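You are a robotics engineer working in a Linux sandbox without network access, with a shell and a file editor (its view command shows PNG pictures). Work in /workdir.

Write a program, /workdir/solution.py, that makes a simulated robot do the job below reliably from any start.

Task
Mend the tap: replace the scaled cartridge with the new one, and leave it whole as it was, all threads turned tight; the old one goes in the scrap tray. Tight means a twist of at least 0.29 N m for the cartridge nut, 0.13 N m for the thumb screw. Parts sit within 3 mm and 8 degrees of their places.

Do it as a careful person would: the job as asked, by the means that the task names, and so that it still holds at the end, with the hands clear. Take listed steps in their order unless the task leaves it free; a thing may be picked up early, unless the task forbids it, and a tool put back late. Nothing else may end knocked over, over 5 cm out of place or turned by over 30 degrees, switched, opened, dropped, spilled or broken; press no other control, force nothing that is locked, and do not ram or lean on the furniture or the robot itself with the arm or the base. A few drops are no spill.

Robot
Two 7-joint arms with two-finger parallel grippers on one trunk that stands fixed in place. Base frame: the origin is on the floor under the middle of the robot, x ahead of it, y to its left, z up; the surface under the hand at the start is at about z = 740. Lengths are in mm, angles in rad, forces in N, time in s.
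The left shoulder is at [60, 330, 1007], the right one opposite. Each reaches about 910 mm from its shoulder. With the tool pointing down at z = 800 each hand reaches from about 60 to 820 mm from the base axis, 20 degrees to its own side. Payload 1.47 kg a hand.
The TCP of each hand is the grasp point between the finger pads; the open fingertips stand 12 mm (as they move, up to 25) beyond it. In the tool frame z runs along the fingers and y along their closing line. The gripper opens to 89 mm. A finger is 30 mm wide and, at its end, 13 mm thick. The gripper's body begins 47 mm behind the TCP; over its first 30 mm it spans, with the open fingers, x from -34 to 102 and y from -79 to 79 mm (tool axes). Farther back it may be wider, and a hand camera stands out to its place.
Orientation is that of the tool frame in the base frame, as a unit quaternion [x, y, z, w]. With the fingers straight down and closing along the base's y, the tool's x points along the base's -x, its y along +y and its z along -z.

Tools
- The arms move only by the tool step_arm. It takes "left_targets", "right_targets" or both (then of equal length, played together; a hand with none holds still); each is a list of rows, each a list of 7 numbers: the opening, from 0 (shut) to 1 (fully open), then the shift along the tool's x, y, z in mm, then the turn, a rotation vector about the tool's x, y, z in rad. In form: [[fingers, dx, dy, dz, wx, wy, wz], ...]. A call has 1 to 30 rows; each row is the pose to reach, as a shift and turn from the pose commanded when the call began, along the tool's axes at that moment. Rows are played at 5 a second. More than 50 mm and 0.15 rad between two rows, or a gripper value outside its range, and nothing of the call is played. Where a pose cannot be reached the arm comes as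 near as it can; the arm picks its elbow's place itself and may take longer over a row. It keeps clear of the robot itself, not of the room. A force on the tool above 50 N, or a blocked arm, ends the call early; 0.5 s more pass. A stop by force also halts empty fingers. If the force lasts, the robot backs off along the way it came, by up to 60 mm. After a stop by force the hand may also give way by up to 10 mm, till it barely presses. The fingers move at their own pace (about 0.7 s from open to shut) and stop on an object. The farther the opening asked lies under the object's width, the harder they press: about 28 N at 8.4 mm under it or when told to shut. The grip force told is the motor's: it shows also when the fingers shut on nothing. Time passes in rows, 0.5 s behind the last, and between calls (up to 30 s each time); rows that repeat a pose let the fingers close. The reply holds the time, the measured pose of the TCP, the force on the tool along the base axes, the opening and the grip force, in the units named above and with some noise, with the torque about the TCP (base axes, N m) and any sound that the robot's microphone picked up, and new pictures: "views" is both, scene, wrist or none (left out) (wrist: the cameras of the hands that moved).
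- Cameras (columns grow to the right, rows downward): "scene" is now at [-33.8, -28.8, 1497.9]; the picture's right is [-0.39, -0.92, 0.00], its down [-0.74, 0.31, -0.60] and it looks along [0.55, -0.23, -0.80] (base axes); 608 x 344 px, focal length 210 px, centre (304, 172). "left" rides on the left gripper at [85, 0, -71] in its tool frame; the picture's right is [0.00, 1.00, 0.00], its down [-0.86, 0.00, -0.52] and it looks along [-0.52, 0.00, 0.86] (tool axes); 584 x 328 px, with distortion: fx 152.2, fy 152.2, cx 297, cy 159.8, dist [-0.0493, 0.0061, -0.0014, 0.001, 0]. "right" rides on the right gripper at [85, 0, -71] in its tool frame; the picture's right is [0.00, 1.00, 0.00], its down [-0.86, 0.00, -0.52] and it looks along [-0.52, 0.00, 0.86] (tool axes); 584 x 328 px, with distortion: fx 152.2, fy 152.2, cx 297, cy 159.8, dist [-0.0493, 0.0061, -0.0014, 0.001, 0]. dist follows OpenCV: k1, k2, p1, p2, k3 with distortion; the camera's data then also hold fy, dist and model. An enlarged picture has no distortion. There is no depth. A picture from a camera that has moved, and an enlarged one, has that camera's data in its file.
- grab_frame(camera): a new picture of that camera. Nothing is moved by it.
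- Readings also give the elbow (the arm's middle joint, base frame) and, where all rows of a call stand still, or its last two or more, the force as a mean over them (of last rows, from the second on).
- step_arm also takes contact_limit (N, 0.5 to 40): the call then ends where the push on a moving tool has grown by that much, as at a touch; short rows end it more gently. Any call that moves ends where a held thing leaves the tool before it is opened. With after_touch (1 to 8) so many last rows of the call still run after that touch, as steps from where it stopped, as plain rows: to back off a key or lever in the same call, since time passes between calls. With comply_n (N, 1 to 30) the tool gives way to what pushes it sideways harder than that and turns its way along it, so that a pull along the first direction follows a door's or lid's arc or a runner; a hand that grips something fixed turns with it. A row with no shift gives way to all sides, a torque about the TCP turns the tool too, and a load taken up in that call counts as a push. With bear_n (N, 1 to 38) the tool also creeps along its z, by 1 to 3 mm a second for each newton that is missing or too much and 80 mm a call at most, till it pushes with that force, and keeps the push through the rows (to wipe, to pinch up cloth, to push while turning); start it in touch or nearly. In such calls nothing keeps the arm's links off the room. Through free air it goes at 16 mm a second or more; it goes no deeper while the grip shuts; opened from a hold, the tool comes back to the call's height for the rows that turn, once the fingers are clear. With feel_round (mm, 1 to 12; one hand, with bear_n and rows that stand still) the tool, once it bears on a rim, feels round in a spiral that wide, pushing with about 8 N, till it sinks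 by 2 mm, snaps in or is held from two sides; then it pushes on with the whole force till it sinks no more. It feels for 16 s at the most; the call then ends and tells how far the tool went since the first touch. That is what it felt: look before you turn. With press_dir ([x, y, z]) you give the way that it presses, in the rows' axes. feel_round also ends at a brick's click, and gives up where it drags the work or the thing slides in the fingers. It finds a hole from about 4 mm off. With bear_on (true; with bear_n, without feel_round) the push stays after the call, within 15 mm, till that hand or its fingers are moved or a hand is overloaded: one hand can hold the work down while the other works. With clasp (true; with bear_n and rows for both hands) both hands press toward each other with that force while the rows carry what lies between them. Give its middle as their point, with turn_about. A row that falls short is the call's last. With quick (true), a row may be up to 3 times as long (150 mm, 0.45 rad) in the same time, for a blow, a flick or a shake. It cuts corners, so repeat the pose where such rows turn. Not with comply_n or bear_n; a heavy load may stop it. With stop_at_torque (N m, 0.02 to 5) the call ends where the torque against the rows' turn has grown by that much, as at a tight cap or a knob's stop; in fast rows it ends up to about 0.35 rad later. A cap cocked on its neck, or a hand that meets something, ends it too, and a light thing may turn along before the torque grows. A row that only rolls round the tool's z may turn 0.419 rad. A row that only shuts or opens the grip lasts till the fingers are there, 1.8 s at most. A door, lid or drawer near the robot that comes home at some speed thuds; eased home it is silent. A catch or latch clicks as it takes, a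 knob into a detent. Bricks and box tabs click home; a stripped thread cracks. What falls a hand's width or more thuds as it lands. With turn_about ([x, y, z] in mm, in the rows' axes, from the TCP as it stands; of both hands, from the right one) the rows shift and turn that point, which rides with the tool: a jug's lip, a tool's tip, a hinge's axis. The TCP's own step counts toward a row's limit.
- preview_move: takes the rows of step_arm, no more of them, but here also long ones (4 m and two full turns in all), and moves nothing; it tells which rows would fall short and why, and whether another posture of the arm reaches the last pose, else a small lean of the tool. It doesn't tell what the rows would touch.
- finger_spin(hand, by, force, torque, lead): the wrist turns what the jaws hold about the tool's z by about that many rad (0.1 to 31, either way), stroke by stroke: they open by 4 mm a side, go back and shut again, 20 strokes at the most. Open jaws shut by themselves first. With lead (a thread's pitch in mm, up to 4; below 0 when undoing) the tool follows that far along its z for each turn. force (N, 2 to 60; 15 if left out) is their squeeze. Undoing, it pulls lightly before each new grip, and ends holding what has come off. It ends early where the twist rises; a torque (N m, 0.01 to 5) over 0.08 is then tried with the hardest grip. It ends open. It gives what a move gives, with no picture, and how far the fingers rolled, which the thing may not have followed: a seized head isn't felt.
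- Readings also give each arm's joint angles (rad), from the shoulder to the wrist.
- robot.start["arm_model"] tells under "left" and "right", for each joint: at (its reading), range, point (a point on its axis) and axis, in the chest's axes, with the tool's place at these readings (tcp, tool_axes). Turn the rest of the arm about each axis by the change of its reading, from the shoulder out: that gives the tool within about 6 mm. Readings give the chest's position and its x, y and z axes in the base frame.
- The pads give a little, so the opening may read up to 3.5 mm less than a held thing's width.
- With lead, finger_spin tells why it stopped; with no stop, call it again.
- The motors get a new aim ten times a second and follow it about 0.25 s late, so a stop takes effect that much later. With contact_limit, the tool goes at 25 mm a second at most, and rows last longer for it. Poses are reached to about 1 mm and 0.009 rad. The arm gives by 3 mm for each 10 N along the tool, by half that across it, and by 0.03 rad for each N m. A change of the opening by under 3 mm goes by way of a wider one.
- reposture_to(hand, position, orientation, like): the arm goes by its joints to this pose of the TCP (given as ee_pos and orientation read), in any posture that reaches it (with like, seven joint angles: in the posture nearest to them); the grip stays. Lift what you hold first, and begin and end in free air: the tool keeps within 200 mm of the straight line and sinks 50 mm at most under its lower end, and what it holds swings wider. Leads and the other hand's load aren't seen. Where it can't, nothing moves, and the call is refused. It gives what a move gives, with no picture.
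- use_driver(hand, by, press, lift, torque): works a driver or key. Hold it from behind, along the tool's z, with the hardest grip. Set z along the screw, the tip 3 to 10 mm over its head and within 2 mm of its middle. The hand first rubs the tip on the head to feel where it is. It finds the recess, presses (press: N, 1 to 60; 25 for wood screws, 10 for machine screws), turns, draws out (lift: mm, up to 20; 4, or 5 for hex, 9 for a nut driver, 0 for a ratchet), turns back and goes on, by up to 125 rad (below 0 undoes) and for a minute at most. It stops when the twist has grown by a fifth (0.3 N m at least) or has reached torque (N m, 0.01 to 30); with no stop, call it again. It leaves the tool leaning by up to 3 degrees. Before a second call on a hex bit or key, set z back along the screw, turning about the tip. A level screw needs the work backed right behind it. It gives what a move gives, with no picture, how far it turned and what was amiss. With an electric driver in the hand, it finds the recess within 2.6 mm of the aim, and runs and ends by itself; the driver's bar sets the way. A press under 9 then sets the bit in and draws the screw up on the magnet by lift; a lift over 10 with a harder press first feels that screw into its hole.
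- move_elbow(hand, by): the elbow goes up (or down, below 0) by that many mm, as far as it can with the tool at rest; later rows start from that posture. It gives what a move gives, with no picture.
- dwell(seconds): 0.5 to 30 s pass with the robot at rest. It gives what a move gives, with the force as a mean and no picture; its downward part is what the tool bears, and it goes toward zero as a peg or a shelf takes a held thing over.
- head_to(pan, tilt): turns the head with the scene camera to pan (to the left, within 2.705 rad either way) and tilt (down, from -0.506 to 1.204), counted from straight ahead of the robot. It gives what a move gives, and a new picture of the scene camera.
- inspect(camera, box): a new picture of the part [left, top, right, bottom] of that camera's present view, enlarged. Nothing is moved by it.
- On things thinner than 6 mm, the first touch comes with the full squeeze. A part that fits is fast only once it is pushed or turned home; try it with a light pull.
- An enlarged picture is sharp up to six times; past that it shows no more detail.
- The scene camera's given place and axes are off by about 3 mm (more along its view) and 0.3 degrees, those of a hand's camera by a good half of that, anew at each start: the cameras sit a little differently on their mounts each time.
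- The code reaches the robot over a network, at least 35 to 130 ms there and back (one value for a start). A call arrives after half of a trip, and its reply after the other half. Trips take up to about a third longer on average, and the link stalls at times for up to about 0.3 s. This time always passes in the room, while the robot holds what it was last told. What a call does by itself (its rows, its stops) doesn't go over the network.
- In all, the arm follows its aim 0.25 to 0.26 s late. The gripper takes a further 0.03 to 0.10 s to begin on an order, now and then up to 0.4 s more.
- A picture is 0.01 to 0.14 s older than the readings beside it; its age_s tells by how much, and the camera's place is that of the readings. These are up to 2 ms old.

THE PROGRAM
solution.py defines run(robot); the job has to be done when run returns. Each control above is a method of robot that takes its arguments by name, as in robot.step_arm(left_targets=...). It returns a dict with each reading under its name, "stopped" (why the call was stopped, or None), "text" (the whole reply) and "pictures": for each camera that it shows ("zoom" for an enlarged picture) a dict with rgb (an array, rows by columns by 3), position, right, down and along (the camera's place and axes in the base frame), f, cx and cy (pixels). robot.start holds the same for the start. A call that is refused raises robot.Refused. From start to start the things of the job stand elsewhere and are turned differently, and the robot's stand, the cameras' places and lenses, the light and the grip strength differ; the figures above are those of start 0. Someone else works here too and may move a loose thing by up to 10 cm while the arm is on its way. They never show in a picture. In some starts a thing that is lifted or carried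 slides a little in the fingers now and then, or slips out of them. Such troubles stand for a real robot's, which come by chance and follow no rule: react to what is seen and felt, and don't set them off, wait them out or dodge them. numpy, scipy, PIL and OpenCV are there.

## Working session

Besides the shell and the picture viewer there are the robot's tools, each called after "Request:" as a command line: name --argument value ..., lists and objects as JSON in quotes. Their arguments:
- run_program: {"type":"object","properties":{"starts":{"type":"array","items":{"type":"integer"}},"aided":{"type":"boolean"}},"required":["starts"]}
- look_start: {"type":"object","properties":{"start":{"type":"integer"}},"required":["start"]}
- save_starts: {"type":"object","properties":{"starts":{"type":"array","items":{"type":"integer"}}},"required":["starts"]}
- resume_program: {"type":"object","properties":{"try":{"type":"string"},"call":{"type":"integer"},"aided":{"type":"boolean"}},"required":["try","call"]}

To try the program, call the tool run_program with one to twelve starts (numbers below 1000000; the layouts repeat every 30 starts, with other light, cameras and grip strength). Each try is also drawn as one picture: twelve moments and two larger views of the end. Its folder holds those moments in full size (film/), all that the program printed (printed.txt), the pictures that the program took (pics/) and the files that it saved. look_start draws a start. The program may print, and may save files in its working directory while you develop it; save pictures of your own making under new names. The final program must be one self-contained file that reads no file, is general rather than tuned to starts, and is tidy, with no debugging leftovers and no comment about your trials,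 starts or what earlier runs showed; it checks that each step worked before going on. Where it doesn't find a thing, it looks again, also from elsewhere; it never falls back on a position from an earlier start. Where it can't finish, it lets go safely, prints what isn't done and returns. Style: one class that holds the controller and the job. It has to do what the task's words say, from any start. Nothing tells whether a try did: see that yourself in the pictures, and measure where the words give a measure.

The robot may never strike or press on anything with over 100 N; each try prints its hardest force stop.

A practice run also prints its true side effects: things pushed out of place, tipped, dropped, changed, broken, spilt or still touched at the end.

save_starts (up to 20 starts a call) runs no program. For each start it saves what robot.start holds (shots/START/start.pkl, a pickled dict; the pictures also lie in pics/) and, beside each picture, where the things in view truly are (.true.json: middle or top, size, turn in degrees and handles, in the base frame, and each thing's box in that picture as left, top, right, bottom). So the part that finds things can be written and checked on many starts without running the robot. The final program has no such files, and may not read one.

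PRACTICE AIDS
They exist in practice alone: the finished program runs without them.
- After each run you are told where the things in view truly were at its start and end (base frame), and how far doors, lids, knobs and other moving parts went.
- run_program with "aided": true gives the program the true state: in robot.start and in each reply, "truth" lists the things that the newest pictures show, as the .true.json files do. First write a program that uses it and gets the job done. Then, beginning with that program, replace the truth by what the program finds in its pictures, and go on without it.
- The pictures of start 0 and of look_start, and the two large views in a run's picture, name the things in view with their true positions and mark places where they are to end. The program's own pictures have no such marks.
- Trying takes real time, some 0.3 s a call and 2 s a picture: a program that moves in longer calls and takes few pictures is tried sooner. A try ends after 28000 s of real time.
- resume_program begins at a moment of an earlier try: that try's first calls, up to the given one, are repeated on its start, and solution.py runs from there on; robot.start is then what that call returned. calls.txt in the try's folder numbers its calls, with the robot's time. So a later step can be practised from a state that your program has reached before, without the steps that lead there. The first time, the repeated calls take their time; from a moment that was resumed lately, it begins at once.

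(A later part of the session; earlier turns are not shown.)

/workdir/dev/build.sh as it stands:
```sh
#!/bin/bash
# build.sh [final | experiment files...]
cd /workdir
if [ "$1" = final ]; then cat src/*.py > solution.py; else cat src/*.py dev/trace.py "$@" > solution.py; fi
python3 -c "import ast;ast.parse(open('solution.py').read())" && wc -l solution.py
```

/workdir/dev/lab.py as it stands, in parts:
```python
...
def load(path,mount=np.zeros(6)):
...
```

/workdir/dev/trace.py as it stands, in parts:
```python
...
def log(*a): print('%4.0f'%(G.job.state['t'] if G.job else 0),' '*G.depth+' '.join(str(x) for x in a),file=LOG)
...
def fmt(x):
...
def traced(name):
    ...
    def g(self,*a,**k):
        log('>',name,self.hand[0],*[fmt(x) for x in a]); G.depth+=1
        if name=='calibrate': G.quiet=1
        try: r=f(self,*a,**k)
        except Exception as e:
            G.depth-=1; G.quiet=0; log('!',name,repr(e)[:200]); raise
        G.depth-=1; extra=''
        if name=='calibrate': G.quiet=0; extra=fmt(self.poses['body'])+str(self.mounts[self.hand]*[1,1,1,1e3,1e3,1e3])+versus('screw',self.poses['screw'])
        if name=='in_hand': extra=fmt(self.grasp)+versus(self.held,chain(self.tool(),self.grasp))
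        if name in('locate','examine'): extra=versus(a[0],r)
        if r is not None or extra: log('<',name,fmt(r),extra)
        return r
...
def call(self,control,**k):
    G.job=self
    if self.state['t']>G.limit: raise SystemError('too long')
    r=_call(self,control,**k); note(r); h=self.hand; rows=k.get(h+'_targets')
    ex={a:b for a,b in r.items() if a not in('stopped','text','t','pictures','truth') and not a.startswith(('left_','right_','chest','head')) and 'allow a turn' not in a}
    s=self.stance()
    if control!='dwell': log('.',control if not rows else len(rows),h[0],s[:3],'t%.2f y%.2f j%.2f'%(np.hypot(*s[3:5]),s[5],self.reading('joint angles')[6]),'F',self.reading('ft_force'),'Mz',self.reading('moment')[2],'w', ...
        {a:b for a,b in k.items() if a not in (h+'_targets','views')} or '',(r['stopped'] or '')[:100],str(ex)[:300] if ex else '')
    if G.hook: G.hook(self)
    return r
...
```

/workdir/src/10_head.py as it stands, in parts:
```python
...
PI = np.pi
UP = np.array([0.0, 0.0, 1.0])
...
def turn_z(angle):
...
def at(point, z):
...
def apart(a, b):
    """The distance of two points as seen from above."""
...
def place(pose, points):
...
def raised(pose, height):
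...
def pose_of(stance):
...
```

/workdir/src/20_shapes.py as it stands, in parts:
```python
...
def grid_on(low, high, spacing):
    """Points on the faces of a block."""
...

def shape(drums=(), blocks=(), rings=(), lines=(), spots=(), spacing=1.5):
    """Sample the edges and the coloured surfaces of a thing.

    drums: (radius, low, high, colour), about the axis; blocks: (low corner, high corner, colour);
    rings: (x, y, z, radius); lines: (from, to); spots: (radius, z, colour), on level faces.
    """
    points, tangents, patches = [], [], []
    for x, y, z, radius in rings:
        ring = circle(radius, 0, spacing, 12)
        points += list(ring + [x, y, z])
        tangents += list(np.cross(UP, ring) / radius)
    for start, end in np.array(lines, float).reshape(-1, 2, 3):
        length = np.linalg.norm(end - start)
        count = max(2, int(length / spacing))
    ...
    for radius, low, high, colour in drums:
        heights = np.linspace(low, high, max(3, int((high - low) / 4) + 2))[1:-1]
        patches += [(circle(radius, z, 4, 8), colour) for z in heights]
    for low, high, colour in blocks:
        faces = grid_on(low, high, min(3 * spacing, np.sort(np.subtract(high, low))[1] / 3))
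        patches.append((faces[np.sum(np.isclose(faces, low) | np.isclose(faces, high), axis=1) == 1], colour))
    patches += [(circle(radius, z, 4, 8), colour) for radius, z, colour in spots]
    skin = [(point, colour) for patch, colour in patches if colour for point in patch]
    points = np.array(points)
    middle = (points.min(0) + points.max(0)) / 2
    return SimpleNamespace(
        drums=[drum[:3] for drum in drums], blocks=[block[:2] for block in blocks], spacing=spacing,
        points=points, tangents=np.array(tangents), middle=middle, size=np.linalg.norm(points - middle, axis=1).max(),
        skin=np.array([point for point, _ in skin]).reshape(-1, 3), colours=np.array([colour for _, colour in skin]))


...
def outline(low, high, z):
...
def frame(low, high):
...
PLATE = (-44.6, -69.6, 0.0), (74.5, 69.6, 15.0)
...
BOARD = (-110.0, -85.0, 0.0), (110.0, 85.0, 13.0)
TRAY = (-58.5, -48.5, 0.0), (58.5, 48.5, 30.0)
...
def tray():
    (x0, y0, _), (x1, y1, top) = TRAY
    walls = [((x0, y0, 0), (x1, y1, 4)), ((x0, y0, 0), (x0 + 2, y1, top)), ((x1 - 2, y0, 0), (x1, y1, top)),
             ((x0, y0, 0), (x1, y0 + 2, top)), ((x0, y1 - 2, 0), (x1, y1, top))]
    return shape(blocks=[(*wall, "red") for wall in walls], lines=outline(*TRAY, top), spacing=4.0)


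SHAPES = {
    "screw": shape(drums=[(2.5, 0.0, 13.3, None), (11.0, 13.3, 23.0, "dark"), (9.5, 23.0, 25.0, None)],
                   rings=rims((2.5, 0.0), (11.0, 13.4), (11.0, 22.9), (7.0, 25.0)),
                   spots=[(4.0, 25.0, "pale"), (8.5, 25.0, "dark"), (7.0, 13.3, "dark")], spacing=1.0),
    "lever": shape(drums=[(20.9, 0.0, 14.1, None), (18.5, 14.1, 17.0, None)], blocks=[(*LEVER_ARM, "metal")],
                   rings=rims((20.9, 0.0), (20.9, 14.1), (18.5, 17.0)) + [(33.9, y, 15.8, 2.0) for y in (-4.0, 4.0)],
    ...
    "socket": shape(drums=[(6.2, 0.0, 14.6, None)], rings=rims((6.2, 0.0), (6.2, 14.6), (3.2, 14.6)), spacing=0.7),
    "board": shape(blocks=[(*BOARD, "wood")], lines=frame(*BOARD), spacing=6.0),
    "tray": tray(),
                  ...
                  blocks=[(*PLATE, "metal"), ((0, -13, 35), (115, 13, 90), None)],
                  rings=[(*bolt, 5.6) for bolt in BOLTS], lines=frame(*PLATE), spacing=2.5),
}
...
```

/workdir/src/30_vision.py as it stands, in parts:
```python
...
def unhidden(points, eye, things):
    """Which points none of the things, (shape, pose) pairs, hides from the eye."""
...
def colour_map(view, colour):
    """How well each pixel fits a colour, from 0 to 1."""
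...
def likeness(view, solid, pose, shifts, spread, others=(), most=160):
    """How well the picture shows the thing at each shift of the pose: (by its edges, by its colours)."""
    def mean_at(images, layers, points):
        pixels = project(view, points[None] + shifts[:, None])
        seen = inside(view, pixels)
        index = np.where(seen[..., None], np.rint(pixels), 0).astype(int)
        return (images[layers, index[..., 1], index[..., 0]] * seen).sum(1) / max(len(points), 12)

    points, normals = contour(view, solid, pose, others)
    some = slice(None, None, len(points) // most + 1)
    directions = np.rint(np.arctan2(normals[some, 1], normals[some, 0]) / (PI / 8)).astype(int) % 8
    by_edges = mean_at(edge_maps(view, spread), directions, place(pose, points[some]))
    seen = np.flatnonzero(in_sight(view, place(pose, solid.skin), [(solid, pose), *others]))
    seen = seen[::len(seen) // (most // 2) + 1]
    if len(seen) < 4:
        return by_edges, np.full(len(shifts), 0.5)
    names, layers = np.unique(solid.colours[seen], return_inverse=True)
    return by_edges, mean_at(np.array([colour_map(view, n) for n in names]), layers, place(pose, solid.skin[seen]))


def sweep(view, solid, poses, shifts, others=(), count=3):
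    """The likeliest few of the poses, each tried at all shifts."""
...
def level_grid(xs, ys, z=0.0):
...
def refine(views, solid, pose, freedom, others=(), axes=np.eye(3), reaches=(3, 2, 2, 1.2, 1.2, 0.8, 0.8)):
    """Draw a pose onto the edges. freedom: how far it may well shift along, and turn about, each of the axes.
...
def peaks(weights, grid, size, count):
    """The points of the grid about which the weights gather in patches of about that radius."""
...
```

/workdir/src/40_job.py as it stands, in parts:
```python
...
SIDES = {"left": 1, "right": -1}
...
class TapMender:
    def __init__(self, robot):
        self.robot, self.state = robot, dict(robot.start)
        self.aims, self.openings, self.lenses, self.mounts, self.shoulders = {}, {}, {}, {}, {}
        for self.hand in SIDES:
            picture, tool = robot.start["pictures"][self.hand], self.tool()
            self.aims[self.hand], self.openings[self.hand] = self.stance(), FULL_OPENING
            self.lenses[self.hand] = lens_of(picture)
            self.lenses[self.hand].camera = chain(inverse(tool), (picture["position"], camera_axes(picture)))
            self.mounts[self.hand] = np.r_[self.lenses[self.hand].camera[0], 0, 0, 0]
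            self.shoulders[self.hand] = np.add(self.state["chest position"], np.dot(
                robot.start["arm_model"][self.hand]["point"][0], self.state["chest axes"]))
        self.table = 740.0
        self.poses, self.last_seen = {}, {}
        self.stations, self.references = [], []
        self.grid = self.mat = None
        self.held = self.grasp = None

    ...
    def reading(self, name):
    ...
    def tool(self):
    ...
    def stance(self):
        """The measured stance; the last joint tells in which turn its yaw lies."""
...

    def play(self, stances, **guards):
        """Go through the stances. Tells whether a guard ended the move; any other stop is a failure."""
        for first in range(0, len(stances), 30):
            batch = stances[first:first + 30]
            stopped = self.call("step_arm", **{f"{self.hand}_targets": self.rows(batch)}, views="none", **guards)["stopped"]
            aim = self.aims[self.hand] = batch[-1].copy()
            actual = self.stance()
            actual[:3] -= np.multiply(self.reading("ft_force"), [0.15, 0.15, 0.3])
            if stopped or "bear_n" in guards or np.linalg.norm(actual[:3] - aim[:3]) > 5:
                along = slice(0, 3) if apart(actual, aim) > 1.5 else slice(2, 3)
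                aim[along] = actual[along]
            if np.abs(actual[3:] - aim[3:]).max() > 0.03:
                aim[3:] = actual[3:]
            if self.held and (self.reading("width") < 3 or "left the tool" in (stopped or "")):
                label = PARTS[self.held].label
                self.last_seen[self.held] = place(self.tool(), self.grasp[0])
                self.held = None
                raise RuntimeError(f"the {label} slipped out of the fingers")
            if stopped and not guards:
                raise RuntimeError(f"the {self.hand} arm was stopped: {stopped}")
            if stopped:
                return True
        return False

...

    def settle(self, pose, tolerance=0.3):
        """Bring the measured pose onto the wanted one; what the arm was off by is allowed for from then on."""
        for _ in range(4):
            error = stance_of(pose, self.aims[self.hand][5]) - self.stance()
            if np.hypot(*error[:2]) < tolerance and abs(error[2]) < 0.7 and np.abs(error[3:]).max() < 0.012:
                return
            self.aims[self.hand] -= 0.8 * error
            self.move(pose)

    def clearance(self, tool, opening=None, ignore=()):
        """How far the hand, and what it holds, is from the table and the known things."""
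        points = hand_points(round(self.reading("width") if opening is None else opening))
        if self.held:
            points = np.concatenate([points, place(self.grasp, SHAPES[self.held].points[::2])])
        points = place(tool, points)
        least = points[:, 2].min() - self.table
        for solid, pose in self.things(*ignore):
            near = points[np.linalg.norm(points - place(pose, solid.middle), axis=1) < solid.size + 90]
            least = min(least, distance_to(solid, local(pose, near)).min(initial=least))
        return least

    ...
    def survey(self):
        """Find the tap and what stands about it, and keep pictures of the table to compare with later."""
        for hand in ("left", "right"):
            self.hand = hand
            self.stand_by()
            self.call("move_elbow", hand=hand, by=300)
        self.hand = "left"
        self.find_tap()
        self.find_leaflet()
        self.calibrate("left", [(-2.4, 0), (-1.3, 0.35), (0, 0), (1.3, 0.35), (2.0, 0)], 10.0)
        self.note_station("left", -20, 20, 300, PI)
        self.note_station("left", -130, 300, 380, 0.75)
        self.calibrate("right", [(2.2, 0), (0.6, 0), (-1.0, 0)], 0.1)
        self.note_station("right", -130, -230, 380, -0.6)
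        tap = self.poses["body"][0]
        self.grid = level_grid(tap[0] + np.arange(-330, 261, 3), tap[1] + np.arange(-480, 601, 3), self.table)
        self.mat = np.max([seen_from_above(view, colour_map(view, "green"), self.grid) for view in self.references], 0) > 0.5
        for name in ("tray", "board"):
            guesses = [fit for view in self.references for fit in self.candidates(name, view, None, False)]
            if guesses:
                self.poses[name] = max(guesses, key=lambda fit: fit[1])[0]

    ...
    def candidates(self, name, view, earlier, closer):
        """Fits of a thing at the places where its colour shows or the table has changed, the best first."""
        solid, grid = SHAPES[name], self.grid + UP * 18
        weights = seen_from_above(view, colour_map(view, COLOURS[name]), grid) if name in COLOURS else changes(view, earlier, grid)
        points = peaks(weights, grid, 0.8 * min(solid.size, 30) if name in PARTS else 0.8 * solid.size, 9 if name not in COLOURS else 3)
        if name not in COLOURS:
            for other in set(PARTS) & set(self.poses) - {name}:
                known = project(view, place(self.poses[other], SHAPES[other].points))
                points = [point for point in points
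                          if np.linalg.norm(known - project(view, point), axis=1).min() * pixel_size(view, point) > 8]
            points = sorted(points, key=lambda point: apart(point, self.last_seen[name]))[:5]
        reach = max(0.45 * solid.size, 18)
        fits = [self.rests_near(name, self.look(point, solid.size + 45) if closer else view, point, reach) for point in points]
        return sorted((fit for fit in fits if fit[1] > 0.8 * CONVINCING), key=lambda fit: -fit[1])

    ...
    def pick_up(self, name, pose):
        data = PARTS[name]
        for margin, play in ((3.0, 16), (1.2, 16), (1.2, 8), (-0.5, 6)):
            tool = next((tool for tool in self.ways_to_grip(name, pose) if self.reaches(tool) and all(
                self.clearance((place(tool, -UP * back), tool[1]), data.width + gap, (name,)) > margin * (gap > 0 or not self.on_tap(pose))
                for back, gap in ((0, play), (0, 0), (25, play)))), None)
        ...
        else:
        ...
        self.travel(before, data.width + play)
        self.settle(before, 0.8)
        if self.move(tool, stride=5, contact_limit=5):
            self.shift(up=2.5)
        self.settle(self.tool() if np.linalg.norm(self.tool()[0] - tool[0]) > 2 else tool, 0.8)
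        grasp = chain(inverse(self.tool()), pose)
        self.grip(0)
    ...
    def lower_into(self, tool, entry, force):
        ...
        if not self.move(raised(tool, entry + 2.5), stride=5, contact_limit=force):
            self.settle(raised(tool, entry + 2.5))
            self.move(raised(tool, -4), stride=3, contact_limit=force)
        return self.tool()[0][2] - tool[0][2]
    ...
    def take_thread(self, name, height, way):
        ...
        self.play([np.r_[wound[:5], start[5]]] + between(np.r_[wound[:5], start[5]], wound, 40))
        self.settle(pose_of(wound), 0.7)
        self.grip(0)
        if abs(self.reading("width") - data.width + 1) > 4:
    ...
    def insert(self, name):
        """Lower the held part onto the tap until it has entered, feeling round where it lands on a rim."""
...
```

```bash
cd /workdir && python3 - <<'EOF'
import re
def sub(path, a, b, n=1):
    s=open(path).read(); assert s.count(a)>=1, (path,a); 
    if n==1: assert s.count(a)==1,(path,a,s.count(a))
    open(path,'w').write(s.replace(a,b))
open('dev/ed.py','w').write('''def sub(path, a, b, n=1):
    path={'h':'src/10_head.py','s':'src/20_shapes.py','v':'src/30_vision.py','j':'src/40_job.py','t':'dev/trace.py'}.get(path,path)
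    s=open('/workdir/'+path).read(); assert s.count(a)==n,(path,a,s.count(a))
    open('/workdir/'+path,'w').write(s.replace(a,b))
def cut(path,a,b,new=''):
    path={'h':'src/10_head.py','s':'src/20_shapes.py','v':'src/30_vision.py','j':'src/40_job.py','t':'dev/trace.py'}.get(path,path)
    s=open('/workdir/'+path).read(); assert s.count(a)==1,(a,s.count(a)); i=s.index(a); j=s.index(b,i+1)
    open('/workdir/'+path,'w').write(s[:i]+new+s[j:])
''')
import sys; sys.path.insert(0,'dev')
from ed import sub,cut
sub('s','def shape(drums=(), blocks=(), rings=(), lines=(), spots=(), spacing=1.5):','def shape(drums=(), blocks=(), rings=(), lines=(), spots=(), spacing=1.5, footprint=None):')
sub('s','''spots: (radius, z, colour), on level faces.
''','''spots: (radius, z, colour), on level faces;
    footprint: a block that has the green mat about it.
''')
sub('s','''    points = np.array(points)
    middle =''','''    points, surround = np.array(points), np.zeros((0, 3))
    if footprint:
        surround = grid_on(at(footprint[0], 0) - [9, 9, 1], at(footprint[1], 0) + [9, 9, 1], 12)
        surround = surround[(surround[:, 2] > 0) & np.any(np.abs(surround - np.clip(surround, *footprint)) > 8, axis=1)] - UP
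    middle =''')
sub('s','''        skin=np.array([point for point, _ in skin]).reshape(-1, 3), colours=np.array([colour for _, colour in skin]))''',
'''        skin=np.array([point for point, _ in skin]).reshape(-1, 3), colours=np.array([colour for _, colour in skin]),
        surround=surround)''')
sub('s','lines=outline(*TRAY, top), spacing=4.0)','lines=outline(*TRAY, top) + outline(*TRAY, 0),\n                 spacing=4.0)')
sub('s','lines=frame(*BOARD), spacing=6.0)','lines=frame(*BOARD), spacing=6.0, footprint=BOARD)')
sub('s','lines=frame(*PLATE), spacing=2.5)','lines=frame(*PLATE), spacing=2.5, footprint=PLATE)')
sub('v','''    return by_edges, mean_at(np.array([colour_map(view, n) for n in names]), layers, place(pose, solid.skin[seen]))
''','''    by_colours = mean_at(np.array([colour_map(view, n) for n in names]), layers, place(pose, solid.skin[seen]))
    if len(solid.surround):
        around = place(pose, solid.surround)
        around = around[unhidden(around, view.camera[0], [(solid, pose), *others])]
        by_colours *= np.minimum(1.3 * mean_at(colour_map(view, "green")[None], 0, around), 1) ** 2
    return by_edges, by_colours
''')
# aim filter instead of settle
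cut('j','    def settle(self','    def clearance(')
sub('j','''        self.settle(before, 0.8)
''','')
sub('j','''        self.settle(self.tool() if np.linalg.norm(self.tool()[0] - tool[0]) > 2 else tool, 0.8)
''','')
sub('j','''            self.settle(raised(tool, entry + 2.5))
''','')
sub('j','''        self.settle(pose_of(wound), 0.7)
''','')
cut('j','            aim = self.aims[self.hand] = batch[-1].copy()','            if self.held and (self.reading("width") < 3','''            self.follow(batch[-1], stopped or "bear_n" in guards)
''')
sub('j','''    def play(self, stances, **guards):''','''    def follow(self, wanted, broke_off):
        """Keep track of the commanded stance, from which all rows count. The readings scatter about it."""
        aim, actual = wanted.copy(), self.stance()
        moved = np.linalg.norm(wanted[:3] - self.aims[self.hand][:3]) > 3
        actual[:3] -= np.multiply(self.reading("ft_force"), [0.15, 0.15, 0.3])
        if broke_off or np.linalg.norm(actual[:3] - aim[:3]) > 4:
            along = slice(0, 3) if apart(actual, aim) > 1.8 else slice(2, 3)
            aim[along], self.trust[self.hand] = actual[along], 1
        elif moved and np.linalg.norm(self.reading("ft_force")) < 2.5:
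            self.trust[self.hand] = min(self.trust[self.hand] + 1, 4)
            aim += (self.stance() - aim) / self.trust[self.hand]
        if np.abs(actual[3:] - aim[3:]).max() > 0.03:
            aim[3:] = actual[3:]
        self.aims[self.hand] = aim

    def play(self, stances, **guards):''')
sub('j','''        self.table = 740.0
''','''        self.trust = dict.fromkeys(SIDES, 1)
        self.table = 740.0
''')
sub('t',"log('>',name,self.hand[0],*[fmt(x) for x in a])","log('>',name,self.hand[0],*[fmt(x) for x in a if name!='is_bare'])")
sub('t',"s=self.stance()\n","s=self.stance(); G.prev=getattr(G,'want',None)\n")
EOF
cat dev/t4.py | head -50; cat dev/lab.py
```

```text
exec(open('/workdir/dev/fit.py').read())
import time
def grid_of(x0,x1,y0,y1,z,step): return np.array([[(x,y,z) for x in np.arange(x0,x1,step)] for y in np.arange(y0,y1,step)],float)
ims=[]
for s in starts:
    v=load(f'runs/015_start{s}/v001_survey'); T={}
    for f in sorted(glob.glob(f'runs/015_start{s}/v*.json')):
        for t in json.load(open(f))['truth']: T.setdefault(t['name'],t)
    t0=time.time(); c=np.array(T['cover dome']['centre'])
    sh=grid_of(-230,230,-330,330,0,7).reshape(-1,3)
    poses=[(np.array([520,0,740.]),turn_z(PI+a)) for a in np.arange(-3,4)*0.15]
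    p,sc=spot([v],SHAPES['body'],poses,sh,(10,10,0,0,0,.2),count=4); out=f'{s} body {p[0][:2]-c[:2]} {wrap(bearing(p[1][:,0])-PI):.2f} {sc:.2f} {time.time()-t0:.1f}s'; th=[(SHAPES['body'],p)]; tap=p
    g=grid_of(p[0][0]-330,p[0][0]+260,p[0][1]-500,p[0][1]+600,755,4)
    for n,col,tn in (('board','brass','tap kit board'),('tray','red','scrap tray')):
        S=SHAPES[n]; r=[]; t0=time.time()
        for q in peaks(seen_from_above(v,colour_map(v,col),g),g,S.size*0.8,3):
            r.append(spot([v],S,[(at(q,740),turn_z(a)) for a in np.arange(0,PI,0.1)],level_shifts(S.size*0.4,S.size/20),(10,10,0,0,0,.2),th))
        p,sc=max(r,key=lambda f:f[1]); th.append((S,p)); out+=f' | {n} {p[0][:2]-T[tn]["centre"][:2] if tn in T else p[0]} {np.round([x[1] for x in r],2)} {time.time()-t0:.1f}s'
    poses=[chain(tap,(np.array([-140,-30,0.]),turn_z(a)@turn_y(-LEAFLET_LEAN))) for a in np.arange(-4,5)*0.05]
    p,sc=spot([v],SHAPES['leaflet'],poses,grid_of(-80,80,-170,170,0,6).reshape(-1,3),(10,10,0,0,0,.1),th); th.append((SHAPES['leaflet'],p))
    out+=f' | leaf {p[0][:2]-T["tap leaflet"]["centre"][:2]} {sc:.2f}'
    print(out); ims.append(draw(v,th,sc=1))
sheet(ims,3)
import json,glob,os,sys
for f in sorted(glob.glob('/workdir/src/[1-3]*.py')): exec(open(f).read())
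def load(path,mount=np.zeros(6)):
    path=path[:-4] if path.endswith('.png') else path
    d=json.load(open(path+'.json')); d['rgb']=cv2.imread(path+'.png')[:,:,::-1].copy()
    T=(np.array(d['tcp']),Rotation.from_quat(d['quat']).as_matrix())
    mount=np.array(d['mount']) if 'mount' in d else np.r_[local(T,d['position'])+mount[:3],mount[3:]]
    v=make_view(d,T,d['width'],mount)
    v.truth={t['name']:t for t in d.get('truth') or []}; v.path=path; return v
def draw(v,things,sc=2,crop=None,rot=True):
    im=cv2.resize(v.picture['rgb'][:,:,::-1],None,fx=sc,fy=sc,interpolation=cv2.INTER_CUBIC); allp=[]
    for i,(s,p) in enumerate(things):
        pts,n=contour(v,s,p,things[:i]+things[i+1:]); px=(project(v,place(p,pts))+0.5)*sc-0.5; allp+=list(px)
        for q in px: cv2.circle(im,(int(q[0]*16),int(q[1]*16)),10,(255,0,255),-1,cv2.LINE_AA,4)
    if crop and allp:
        c=np.mean(allp,0).astype(int); x0=int(np.clip(c[0]-crop[0]//2,0,max(0,im.shape[1]-crop[0]))); y0=int(np.clip(c[1]-crop[1]//2,0,max(0,im.shape[0]-crop[1]))); im=im[y0:y0+crop[1],x0:x0+crop[0]]
    return im[::-1,::-1].copy() if rot else im
def sheet(ims,cols,out='/workdir/pics/a.png',labels=None):
    H=max(i.shape[0] for i in ims);W=max(i.shape[1] for i in ims); rows=-(-len(ims)//cols); M=np.zeros((H*rows,W*cols,3),np.uint8)
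    for k,i in enumerate(ims):
        i=i.copy()
        if labels: cv2.putText(i,str(labels[k]),(3,14),0,0.45,(0,255,255),1)
        M[k//cols*H:k//cols*H+i.shape[0],k%cols*W:k%cols*W+i.shape[1]]=i
    cv2.imwrite(out,M)
np.set_printoptions(precision=2,suppress=True,linewidth=170)
```

```bash
cd /workdir && cat > dev/t5.py <<'EOF'
exec(open('/workdir/dev/lab.py').read())
import time
fs=sorted(glob.glob('runs/015_start*/v001_survey.png'))+['runs/016_start0/v%03d.png'%i for i in (1,7,13,19)]
for f in fs:
    v=load(f); t0=time.time()
    poses=[(np.array([520,0,740.]),turn_z(PI+a)) for a in np.arange(-3,4)*0.15]
    shifts = level_grid(np.arange(-230, 231, 7), np.arange(-330, 331, 7)).reshape(-1, 3)
    r=[refine([v],SHAPES['body'],p,(10,10,0,0,0,.2),reaches=8*np.array([1,.7,.7,.4,.4,.27,.27])) for p in sweep(v,SHAPES['body'],poses,shifts,count=5)]
    c=v.truth.get('cover dome',v.truth.get('thumb screw',{'centre':[0,0]}))['centre']
    print(f,[(np.round(p[0][:2]-c[:2]).tolist(),round(s,2)) for p,s in r])
EOF
python3 dev/t5.py
```

```text
runs/015_start1/v001_survey.png [([-5.0, -1.0], 0.63), ([-1.0, -2.0], 0.34), ([-8.0, 1.0], 0.3), ([-20.0, -6.0], 0.17), ([-28.0, -7.0], 0.17)]
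runs/015_start11/v001_survey.png [([-3.0, -4.0], 0.77), ([3.0, -1.0], 0.25), ([-4.0, -7.0], 0.22), ([-23.0, -4.0], 0.41), ([22.0, -6.0], 0.24)]
runs/015_start17/v001_survey.png [([-1.0, -2.0], 0.74), ([-7.0, -1.0], 0.28), ([9.0, -2.0], 0.25), ([-25.0, -2.0], 0.33), ([30.0, -2.0], 0.36)]
runs/015_start19/v001_survey.png [([4.0, -0.0], 0.75), ([2.0, -3.0], 0.24), ([-4.0, -2.0], 0.27), ([15.0, 3.0], 0.23), ([-19.0, -0.0], 0.34)]
runs/015_start2/v001_survey.png [([-2.0, -1.0], 0.67), ([-3.0, -1.0], 0.24), ([4.0, 5.0], 0.23), ([21.0, -0.0], 0.32), ([-29.0, -1.0], 0.28)]
runs/015_start20/v001_survey.png [([-2.0, -1.0], 0.56), ([-5.0, -7.0], 0.24), ([4.0, -1.0], 0.28), ([180.0, 107.0], 0.21), ([199.0, 110.0], 0.19)]
runs/015_start24/v001_survey.png [([-3.0, 0.0], 0.7), ([-4.0, -0.0], 0.27), ([-10.0, -2.0], 0.25), ([-24.0, 4.0], 0.14), ([-30.0, -0.0], 0.31)]
runs/015_start3/v001_survey.png [([4.0, -4.0], 0.53), ([-0.0, -8.0], 0.23), ([7.0, -2.0], 0.33), ([-11.0, -3.0], 0.37), ([-21.0, -1.0], 0.19)]
runs/015_start4/v001_survey.png [([9.0, -3.0], 0.4), ([1.0, -5.0], 0.25), ([2.0, -0.0], 0.26), ([-20.0, -2.0], 0.3), ([-19.0, 0.0], 0.2)]
runs/015_start5/v001_survey.png [([-1.0, 1.0], 0.64), ([4.0, -1.0], 0.27), ([-4.0, 1.0], 0.25), ([25.0, 1.0], 0.35), ([-32.0, 1.0], 0.28)]
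runs/015_start7/v001_survey.png [([-2.0, 2.0], 0.72), ([-5.0, 0.0], 0.26), ([3.0, 7.0], 0.31), ([-18.0, 1.0], 0.14), ([-67.0, 261.0], 0.2)]
runs/015_start9/v001_survey.png [([2.0, -3.0], 0.72), ([10.0, -2.0], 0.23), ([-4.0, -1.0], 0.24), ([21.0, -4.0], 0.33), ([-17.0, -3.0], 0.38)]
runs/016_start0/v001.png [([-2.0, 2.0], 0.58), ([1.0, 1.0], 0.31), ([-4.0, 3.0], 0.29), ([173.0, 121.0], 0.38), ([-25.0, 2.0], 0.29)]
runs/016_start0/v007.png [([-1.0, 2.0], 0.52), ([1.0, 1.0], 0.34), ([-5.0, 3.0], 0.32), ([-24.0, 2.0], 0.28), ([173.0, 120.0], 0.39)]
runs/016_start0/v013.png [([-2.0, 2.0], 0.61), ([1.0, 1.0], 0.33), ([-4.0, 3.0], 0.29), ([173.0, 121.0], 0.38), ([-24.0, 2.0], 0.29)]
runs/016_start0/v019.png [([-1.0, 2.0], 0.6), ([1.0, 1.0], 0.31), ([-5.0, 3.0], 0.3), ([173.0, 121.0], 0.38), ([-27.0, 2.0], 0.26)]
```

```bash
cd /workdir && python3 - <<'EOF'
import sys; sys.path.insert(0,'dev')
from ed import sub,cut
sub('j','''        for name in ("tray", "board"):
            guesses''','''        corners = cv2.findNonZero(cv2.erode(self.mat.astype(np.uint8), np.ones((7, 7))))
        self.on_table = cv2.fillConvexPoly(np.zeros(self.mat.shape, np.float32), cv2.convexHull(corners), 1.0)
        for name in ("tray", "board"):
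            guesses''')
sub('j','self.grid = self.mat = None','self.grid = self.mat = self.on_table = None')
sub('j','''        points = peaks(weights, grid,''','''        points = peaks(weights * self.on_table, grid,''')
EOF
dev/build.sh
```

```text
1547 solution.py
```

Request:
run_program --starts '[0,1,2,4,15,17,20,24]' --aided true

```text
start 0: the program ran to its end; ended at 662 s after 369 calls; force stops 0; side effects: none; picture: runs/019_start0/film.png
truly, at the start (base frame, mm): new cartridge middle [517.0, 55.0, 787.0], turned -41.0 degrees; tap lever middle [513.0, -100.0, 873.0], turned -90.0 degrees; cover dome middle [547.0, -100.0, 846.0], turned -90.0 degrees; thumb screw middle [547.0, -100.0, 881.0], turned -90.0 degrees; scrap top [562.0, -363.0, 744.0], turned -105.0 degrees; scrap tray middle [562.0, -363.0, 755.0], turned -105.0 degrees; mixer tap middle [512.0, -100.0, 790.0], turned -90.0 degrees
truly, at the end (base frame, mm): new cartridge middle [546.0, -100.0, 848.0], turned -90.0 degrees; tap lever middle [513.0, -100.0, 873.0], turned -89.0 degrees; cover dome middle [547.0, -100.0, 846.0], turned -56.0 degrees; thumb screw middle [547.0, -100.0, 881.0], turned -103.0 degrees; scaled cartridge middle [562.0, -364.0, 777.0], turned -89.0 degrees; scrap top [562.0, -363.0, 744.0], turned -105.0 degrees; clip pack middle [462.0, 490.0, 749.0], turned -86.0 degrees; brown site box right inner wall middle [454.0, 599.0, 741.0], turned to 0.0 degrees (shut 90.0, open 0.0); brown site box right wall top middle [454.0, 628.0, 741.0], turned to 0.0 degrees (shut 90.0, open 0.0); brown site box right front ear middle [372.0, 662.0, 741.0], turned to -0.0 degrees (shut 90.0, open 0.0); scrap tray middle [562.0, -363.0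, 755.0], turned -105.0 degrees; olive pack middle [572.0, 490.0, 749.0], turned -86.0 degrees; brown site box right outer wall middle [454.0, 657.0, 741.0], turned to 0.0 degrees (shut 90.0, open 0.0)
truly, parts that move: brown site box right inner wall turns from 90 (shut) to 0 (open) degrees: 0 at the start, 0 to 0 on the way, 0 at the end; brown site box right wall top turns from 90 (shut) to 0 (open) degrees: 0 at the start, 0 to 0 on the way, 0 at the end; brown site box right front ear turns from 90 (shut) to 0 (open) degrees: -0 at the start, -0 to -0 on the way, -0 at the end; brown site box right outer wall turns from 90 (shut) to 0 (open) degrees: 0 at the start, 0 to 0 on the way, 0 at the end
The tap is mended.
t 662 cpu 90 pics 57

start 1: the program ran to its end; ended at 1545 s after 822 calls; force stops 0; side effects: none; picture: runs/019_start1/film.png
truly, at the start (base frame, mm): new cartridge middle [623.0, 206.0, 787.0], turned -179.0 degrees; tap lever middle [613.0, -50.0, 873.0], turned -90.0 degrees; cover dome middle [647.0, -50.0, 846.0], turned -90.0 degrees; thumb screw middle [647.0, -50.0, 881.0], turned -90.0 degrees; scrap top [671.0, -237.0, 744.0], turned -107.0 degrees; tap kit board middle [605.0, 182.0, 754.0], turned -60.0 degrees; mixer tap middle [612.0, -50.0, 790.0], turned -90.0 degrees
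truly, at the end (base frame, mm): new cartridge middle [646.0, -50.0, 848.0], turned -91.0 degrees; tap lever middle [613.0, -50.0, 872.0], turned -91.0 degrees; cover dome middle [647.0, -50.0, 846.0], turned -95.0 degrees; thumb screw middle [498.0, -5.0, 752.0], turned -109.0 degrees; scaled cartridge middle [672.0, -237.0, 777.0], turned -99.0 degrees; scrap top [671.0, -237.0, 744.0], turned -107.0 degrees; clip pack middle [562.0, 540.0, 749.0], turned -86.0 degrees
Trying to fit the thumb screw: the thumb screw slipped out of the fingers.
Trying to fit the thumb screw: the thumb screw could not be stood up.
Trying to fit the thumb screw: the thumb screw slipped out of the fingers.
Trying to fit the thumb screw: the thumb screw could not be stood up.
Trying to fit the thumb screw: the thumb screw could not be stood up.
Trying to fit the thumb screw: the thumb screw could not be stood up.
Not done: fit the thumb screw.
t 1545 cpu 313 pics 175

start 2: the program ran to its end; ended at 1058 s after 523 calls; force stops 0; side effects: none; picture: runs/019_start2/film.png
truly, at the start (base frame, mm): new cartridge middle [312.0, 196.0, 773.0], turned 42.0 degrees; tap lever middle [413.0, 50.0, 873.0], turned -90.0 degrees; cover dome middle [447.0, 50.0, 846.0], turned -90.0 degrees; thumb screw middle [447.0, 50.0, 881.0], turned -90.0 degrees; scrap top [461.0, -140.0, 744.0], turned -104.0 degrees; mixer tap middle [412.0, 50.0, 790.0], turned -90.0 degrees; scrap tray middle [461.0, -140.0, 755.0], turned -104.0 degrees; tap leaflet middle [654.0, -3.0, 873.0], turned -85.0 degrees; tap kit board middle [343.0, 322.0, 754.0], turned -102.0 degrees
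truly, at the end (base frame, mm): new cartridge middle [312.0, 196.0, 773.0], turned 42.0 degrees; tap lever middle [413.0, 51.0, 872.0], turned -90.0 degrees; cover dome middle [447.0, 50.0, 846.0], turned -90.0 degrees; thumb screw middle [297.0, -10.0, 752.0], turned -64.0 degrees; scrap top [461.0, -140.0, 744.0], turned -104.0 degrees; tap kit board middle [343.0, 322.0, 754.0], turned -102.0 degrees; clip pack middle [362.0, 640.0, 749.0], turned -86.0 degrees; olive pack middle [472.0, 640.0, 749.0], turned -86.0 degrees
Trying to take off the thumb screw: there is no room for the hand at the socket.
Trying to take off the thumb screw: there is no free place for the thumb screw.
Trying to take off the thumb screw: the thumb screw could not be stood up.
Trying to take off the thumb screw: the thumb screw could not be stood up.
Trying to take off the thumb screw: the thumb screw could not be stood up.
Trying to take off the thumb screw: the thumb screw could not be stood up.
Not done: take off the thumb screw; take off the lever; take off the cover dome; take off the cartridge nut; put the old cartridge in the scrap tray; fit the new cartridge; fit the cartridge nut; fit the cover dome; fit the lever; fit the thumb screw.
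t 1058 cpu 304 pics 125

start 4: the program ran to its end; ended at 1232 s after 749 calls; force stops 0; side effects: none; picture: runs/019_start4/film.png
truly, at the start (base frame, mm): new cartridge middle [667.0, 213.0, 787.0], turned 147.0 degrees; tap lever middle [563.0, -100.0, 873.0], turned -90.0 degrees; cover dome middle [597.0, -100.0, 846.0], turned -90.0 degrees; thumb screw middle [597.0, -100.0, 881.0], turned -90.0 degrees; scrap top [635.0, -350.0, 744.0], turned -82.0 degrees; tap kit board middle [566.0, 185.0, 754.0], turned -111.0 degrees; mixer tap middle [562.0, -100.0, 790.0], turned -90.0 degrees; scrap tray middle [635.0, -350.0, 755.0], turned -82.0 degrees
truly, at the end (base frame, mm): new cartridge middle [596.0, -99.0, 848.0], turned -91.0 degrees; tap lever middle [563.0, -99.0, 873.0], turned -91.0 degrees; cover dome middle [597.0, -99.0, 846.0], turned -47.0 degrees; thumb screw middle [597.0, -99.0, 881.0], turned -34.0 degrees; scaled cartridge middle [636.0, -352.0, 777.0], turned -88.0 degrees; scrap top [635.0, -350.0, 744.0], turned -82.0 degrees; clip pack middle [512.0, 490.0, 749.0], turned -86.0 degrees; brown site box right inner wall middle [504.0, 599.0, 741.0], turned to 0.0 degrees (shut 90.0, open 0.0); brown site box right front ear middle [422.0, 662.0, 741.0], turned to -0.0 degrees (shut 90.0, open 0.0); brown site box right wall top middle [504.0, 628.0, 741.0], turned to 0.0 degrees (shut 90.0, open 0.0)
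truly, parts that move: brown site box right inner wall turns from 90 (shut) to 0 (open) degrees: 0 at the start, 0 to 0 on the way, 0 at the end; brown site box right front ear turns from 90 (shut) to 0 (open) degrees: -0 at the start, -0 to -0 on the way, -0 at the end; brown site box right wall top turns from 90 (shut) to 0 (open) degrees: 0 at the start, 0 to 0 on the way, 0 at the end
Trying to fit the new cartridge: the new cartridge slipped out of the fingers.
Trying to fit the new cartridge: the new cartridge could not be stood up.
Trying to fit the new cartridge: the new cartridge slipped out of the fingers.
Trying to fit the thumb screw: the thumb screw does not come tight.
The tap is mended.
t 1232 cpu 149 pics 100

start 15: the program ran to its end; ended at 642 s after 346 calls; force stops 0; side effects: none; picture: runs/019_start15/film.png
truly, at the start (base frame, mm): new cartridge middle [426.0, 197.0, 787.0], turned -9.0 degrees; tap lever middle [463.0, 50.0, 873.0], turned -90.0 degrees; cover dome middle [497.0, 50.0, 846.0], turned -90.0 degrees; thumb screw middle [497.0, 50.0, 881.0], turned -90.0 degrees; scrap top [523.0, -215.0, 744.0], turned -84.0 degrees; tap kit board middle [454.0, 305.0, 754.0], turned -82.0 degrees; mixer tap middle [462.0, 50.0, 790.0], turned -90.0 degrees; tap leaflet middle [686.0, 163.0, 873.0], turned -91.0 degrees; scrap tray middle [523.0, -215.0, 755.0], turned -84.0 degrees
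truly, at the end (base frame, mm): new cartridge middle [496.0, 50.0, 848.0], turned -92.0 degrees; tap lever middle [464.0, 51.0, 873.0], turned -92.0 degrees; cover dome middle [497.0, 50.0, 846.0], turned -114.0 degrees; thumb screw middle [497.0, 50.0, 881.0], turned -84.0 degrees; scaled cartridge middle [525.0, -218.0, 777.0], turned -92.0 degrees; scrap top [523.0, -215.0, 744.0], turned -84.0 degrees; tap kit board middle [454.0, 305.0, 754.0], turned -82.0 degrees; clip pack middle [412.0, 640.0, 749.0], turned -86.0 degrees; olive pack middle [522.0, 640.0, 749.0], turned -86.0 degrees
The tap is mended.
t 642 cpu 91 pics 59

start 17: the program ran to its end; ended at 1507 s after 835 calls; force stops 0; side effects: none; picture: runs/019_start17/film.png
truly, at the start (base frame, mm): new cartridge middle [432.0, 132.0, 756.0], turned 12.0 degrees; tap lever middle [513.0, 50.0, 873.0], turned -90.0 degrees; cover dome middle [547.0, 50.0, 846.0], turned -90.0 degrees; thumb screw middle [547.0, 50.0, 881.0], turned -90.0 degrees; scrap top [559.0, -152.0, 744.0], turned -75.0 degrees; scrap tray middle [559.0, -152.0, 755.0], turned -75.0 degrees; mixer tap middle [512.0, 50.0, 790.0], turned -90.0 degrees; tap kit board middle [472.0, 298.0, 754.0], turned -81.0 degrees
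truly, at the end (base frame, mm): new cartridge middle [391.0, -6.0, 757.0], turned 161.0 degrees; tap lever middle [393.0, -102.0, 747.0], turned -87.0 degrees; cartridge nut middle [442.0, -191.0, 751.0], turned 6.0 degrees; cover dome middle [367.0, 95.0, 758.0], turned -97.0 degrees; thumb screw middle [445.0, 221.0, 769.0], turned 34.0 degrees; scaled cartridge middle [560.0, -153.0, 777.0], turned -87.0 degrees; scrap top [559.0, -152.0, 744.0], turned -75.0 degrees; tap kit board middle [472.0, 298.0, 754.0], turned -81.0 degrees; clip pack middle [462.0, 640.0, 749.0], turned -86.0 degrees
Trying to fit the new cartridge: the new cartridge could not be stood up.
Trying to fit the new cartridge: the new cartridge could not be stood up.
Trying to fit the new cartridge: the new cartridge could not be stood up.
Trying to fit the new cartridge: the new cartridge could not be stood up.
Trying to fit the new cartridge: the new cartridge could not be stood up.
Trying to fit the new cartridge: the new cartridge could not be stood up.
Not done: fit the new cartridge; fit the cartridge nut; fit the cover dome; fit the lever; fit the thumb screw.
t 1507 cpu 313 pics 204

start 20: the program ran to its end; ended at 1734 s after 951 calls; force stops 0; side effects: none; picture: runs/019_start20/film.png
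truly, at the start (base frame, mm): new cartridge middle [415.0, 33.0, 764.0], turned 0.0 degrees; tap lever middle [413.0, -50.0, 873.0], turned -90.0 degrees; cover dome middle [447.0, -50.0, 846.0], turned -90.0 degrees; thumb screw middle [447.0, -50.0, 881.0], turned -90.0 degrees; scrap top [464.0, -306.0, 744.0], turned -107.0 degrees; mixer tap middle [412.0, -50.0, 790.0], turned -90.0 degrees; tap kit board middle [325.0, 183.0, 754.0], turned -87.0 degrees; scrap tray middle [464.0, -306.0, 755.0], turned -107.0 degrees; tap leaflet middle [656.0, -90.0, 873.0], turned -93.0 degrees
truly, at the end (base frame, mm): new cartridge middle [296.0, -94.0, 758.0], turned 124.0 degrees; tap lever middle [266.0, 10.0, 747.0], turned -114.0 degrees; cartridge nut middle [312.0, -185.0, 751.0], turned 41.0 degrees; cover dome middle [402.0, -184.0, 758.0], turned 23.0 degrees; thumb screw middle [291.0, 109.0, 769.0], turned 15.0 degrees; scaled cartridge middle [462.0, -311.0, 777.0], turned -84.0 degrees; scrap top [464.0, -306.0, 744.0], turned -107.0 degrees; clip pack middle [362.0, 540.0, 749.0], turned -86.0 degrees; olive pack middle [472.0, 540.0, 749.0], turned -86.0 degrees; scrap tray middle [464.0, -306.0, 755.0], turned -107.0 degrees; brown site box right inner wall middle [354.0, 649.0, 741.0], turned to 0.0 degrees (shut 90.0, open 0.0); brown site box right wall top middle [354.0, 678.0, 741.0], turned to 0.0 degrees (shut 90.0, open 0.0); tap kit board middle [325.0, 183.0, 754.0], turned -87.0 degrees; brown site box right outer wall middle [354.0, 707.0, 741.0], turned to 0.0 degrees (shut 90.0, open 0.0)
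truly, parts that move: brown site box right inner wall turns from 90 (shut) to 0 (open) degrees: 0 at the start, 0 to 0 on the way, 0 at the end; brown site box right wall top turns from 90 (shut) to 0 (open) degrees: 0 at the start, 0 to 0 on the way, 0 at the end; brown site box right outer wall turns from 90 (shut) to 0 (open) degrees: 0 at the start, 0 to 0 on the way, 0 at the end
Trying to take off the cover dome: row 1 steps farther than a row can; nothing moved.
Trying to take off the cover dome: the fingers did not close on the cover dome.
Trying to fit the new cartridge: the new cartridge could not be stood up.
Trying to fit the new cartridge: the new cartridge could not be stood up.
Trying to fit the new cartridge: the new cartridge could not be stood up.
Trying to fit the new cartridge: the new cartridge could not be stood up.
Trying to fit the new cartridge: the new cartridge could not be stood up.
Trying to fit the new cartridge: the new cartridge could not be stood up.
Not done: fit the new cartridge; fit the cartridge nut; fit the cover dome; fit the lever; fit the thumb screw.
t 1734 cpu 358 pics 248

start 24: the program ran to its end; ended at 992 s after 614 calls; force stops 0; side effects: none; picture: runs/019_start24/film.png
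truly, at the start (base frame, mm): new cartridge middle [547.0, 148.0, 757.0], turned 12.0 degrees; tap lever middle [463.0, 50.0, 873.0], turned -90.0 degrees; cover dome middle [497.0, 50.0, 846.0], turned -90.0 degrees; thumb screw middle [497.0, 50.0, 881.0], turned -90.0 degrees; scrap top [531.0, -145.0, 744.0], turned -58.0 degrees; mixer tap middle [462.0, 50.0, 790.0], turned -90.0 degrees; scrap tray middle [531.0, -145.0, 755.0], turned -58.0 degrees; tap kit board middle [474.0, 298.0, 754.0], turned -76.0 degrees
truly, at the end (base frame, mm): new cartridge middle [496.0, 50.0, 848.0], turned -89.0 degrees; tap lever middle [463.0, 49.0, 873.0], turned -89.0 degrees; cover dome middle [497.0, 50.0, 846.0], turned 12.0 degrees; thumb screw middle [497.0, 50.0, 881.0], turned 18.0 degrees; scaled cartridge middle [533.0, -145.0, 777.0], turned -86.0 degrees; scrap top [531.0, -145.0, 744.0], turned -58.0 degrees; tap kit board middle [474.0, 298.0, 754.0], turned -76.0 degrees; clip pack middle [412.0, 640.0, 749.0], turned -86.0 degrees; olive pack middle [522.0, 640.0, 749.0], turned -86.0 degrees
Trying to fit the thumb screw: the thumb screw does not come tight.
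The tap is mended.
t 992 cpu 113 pics 75
```

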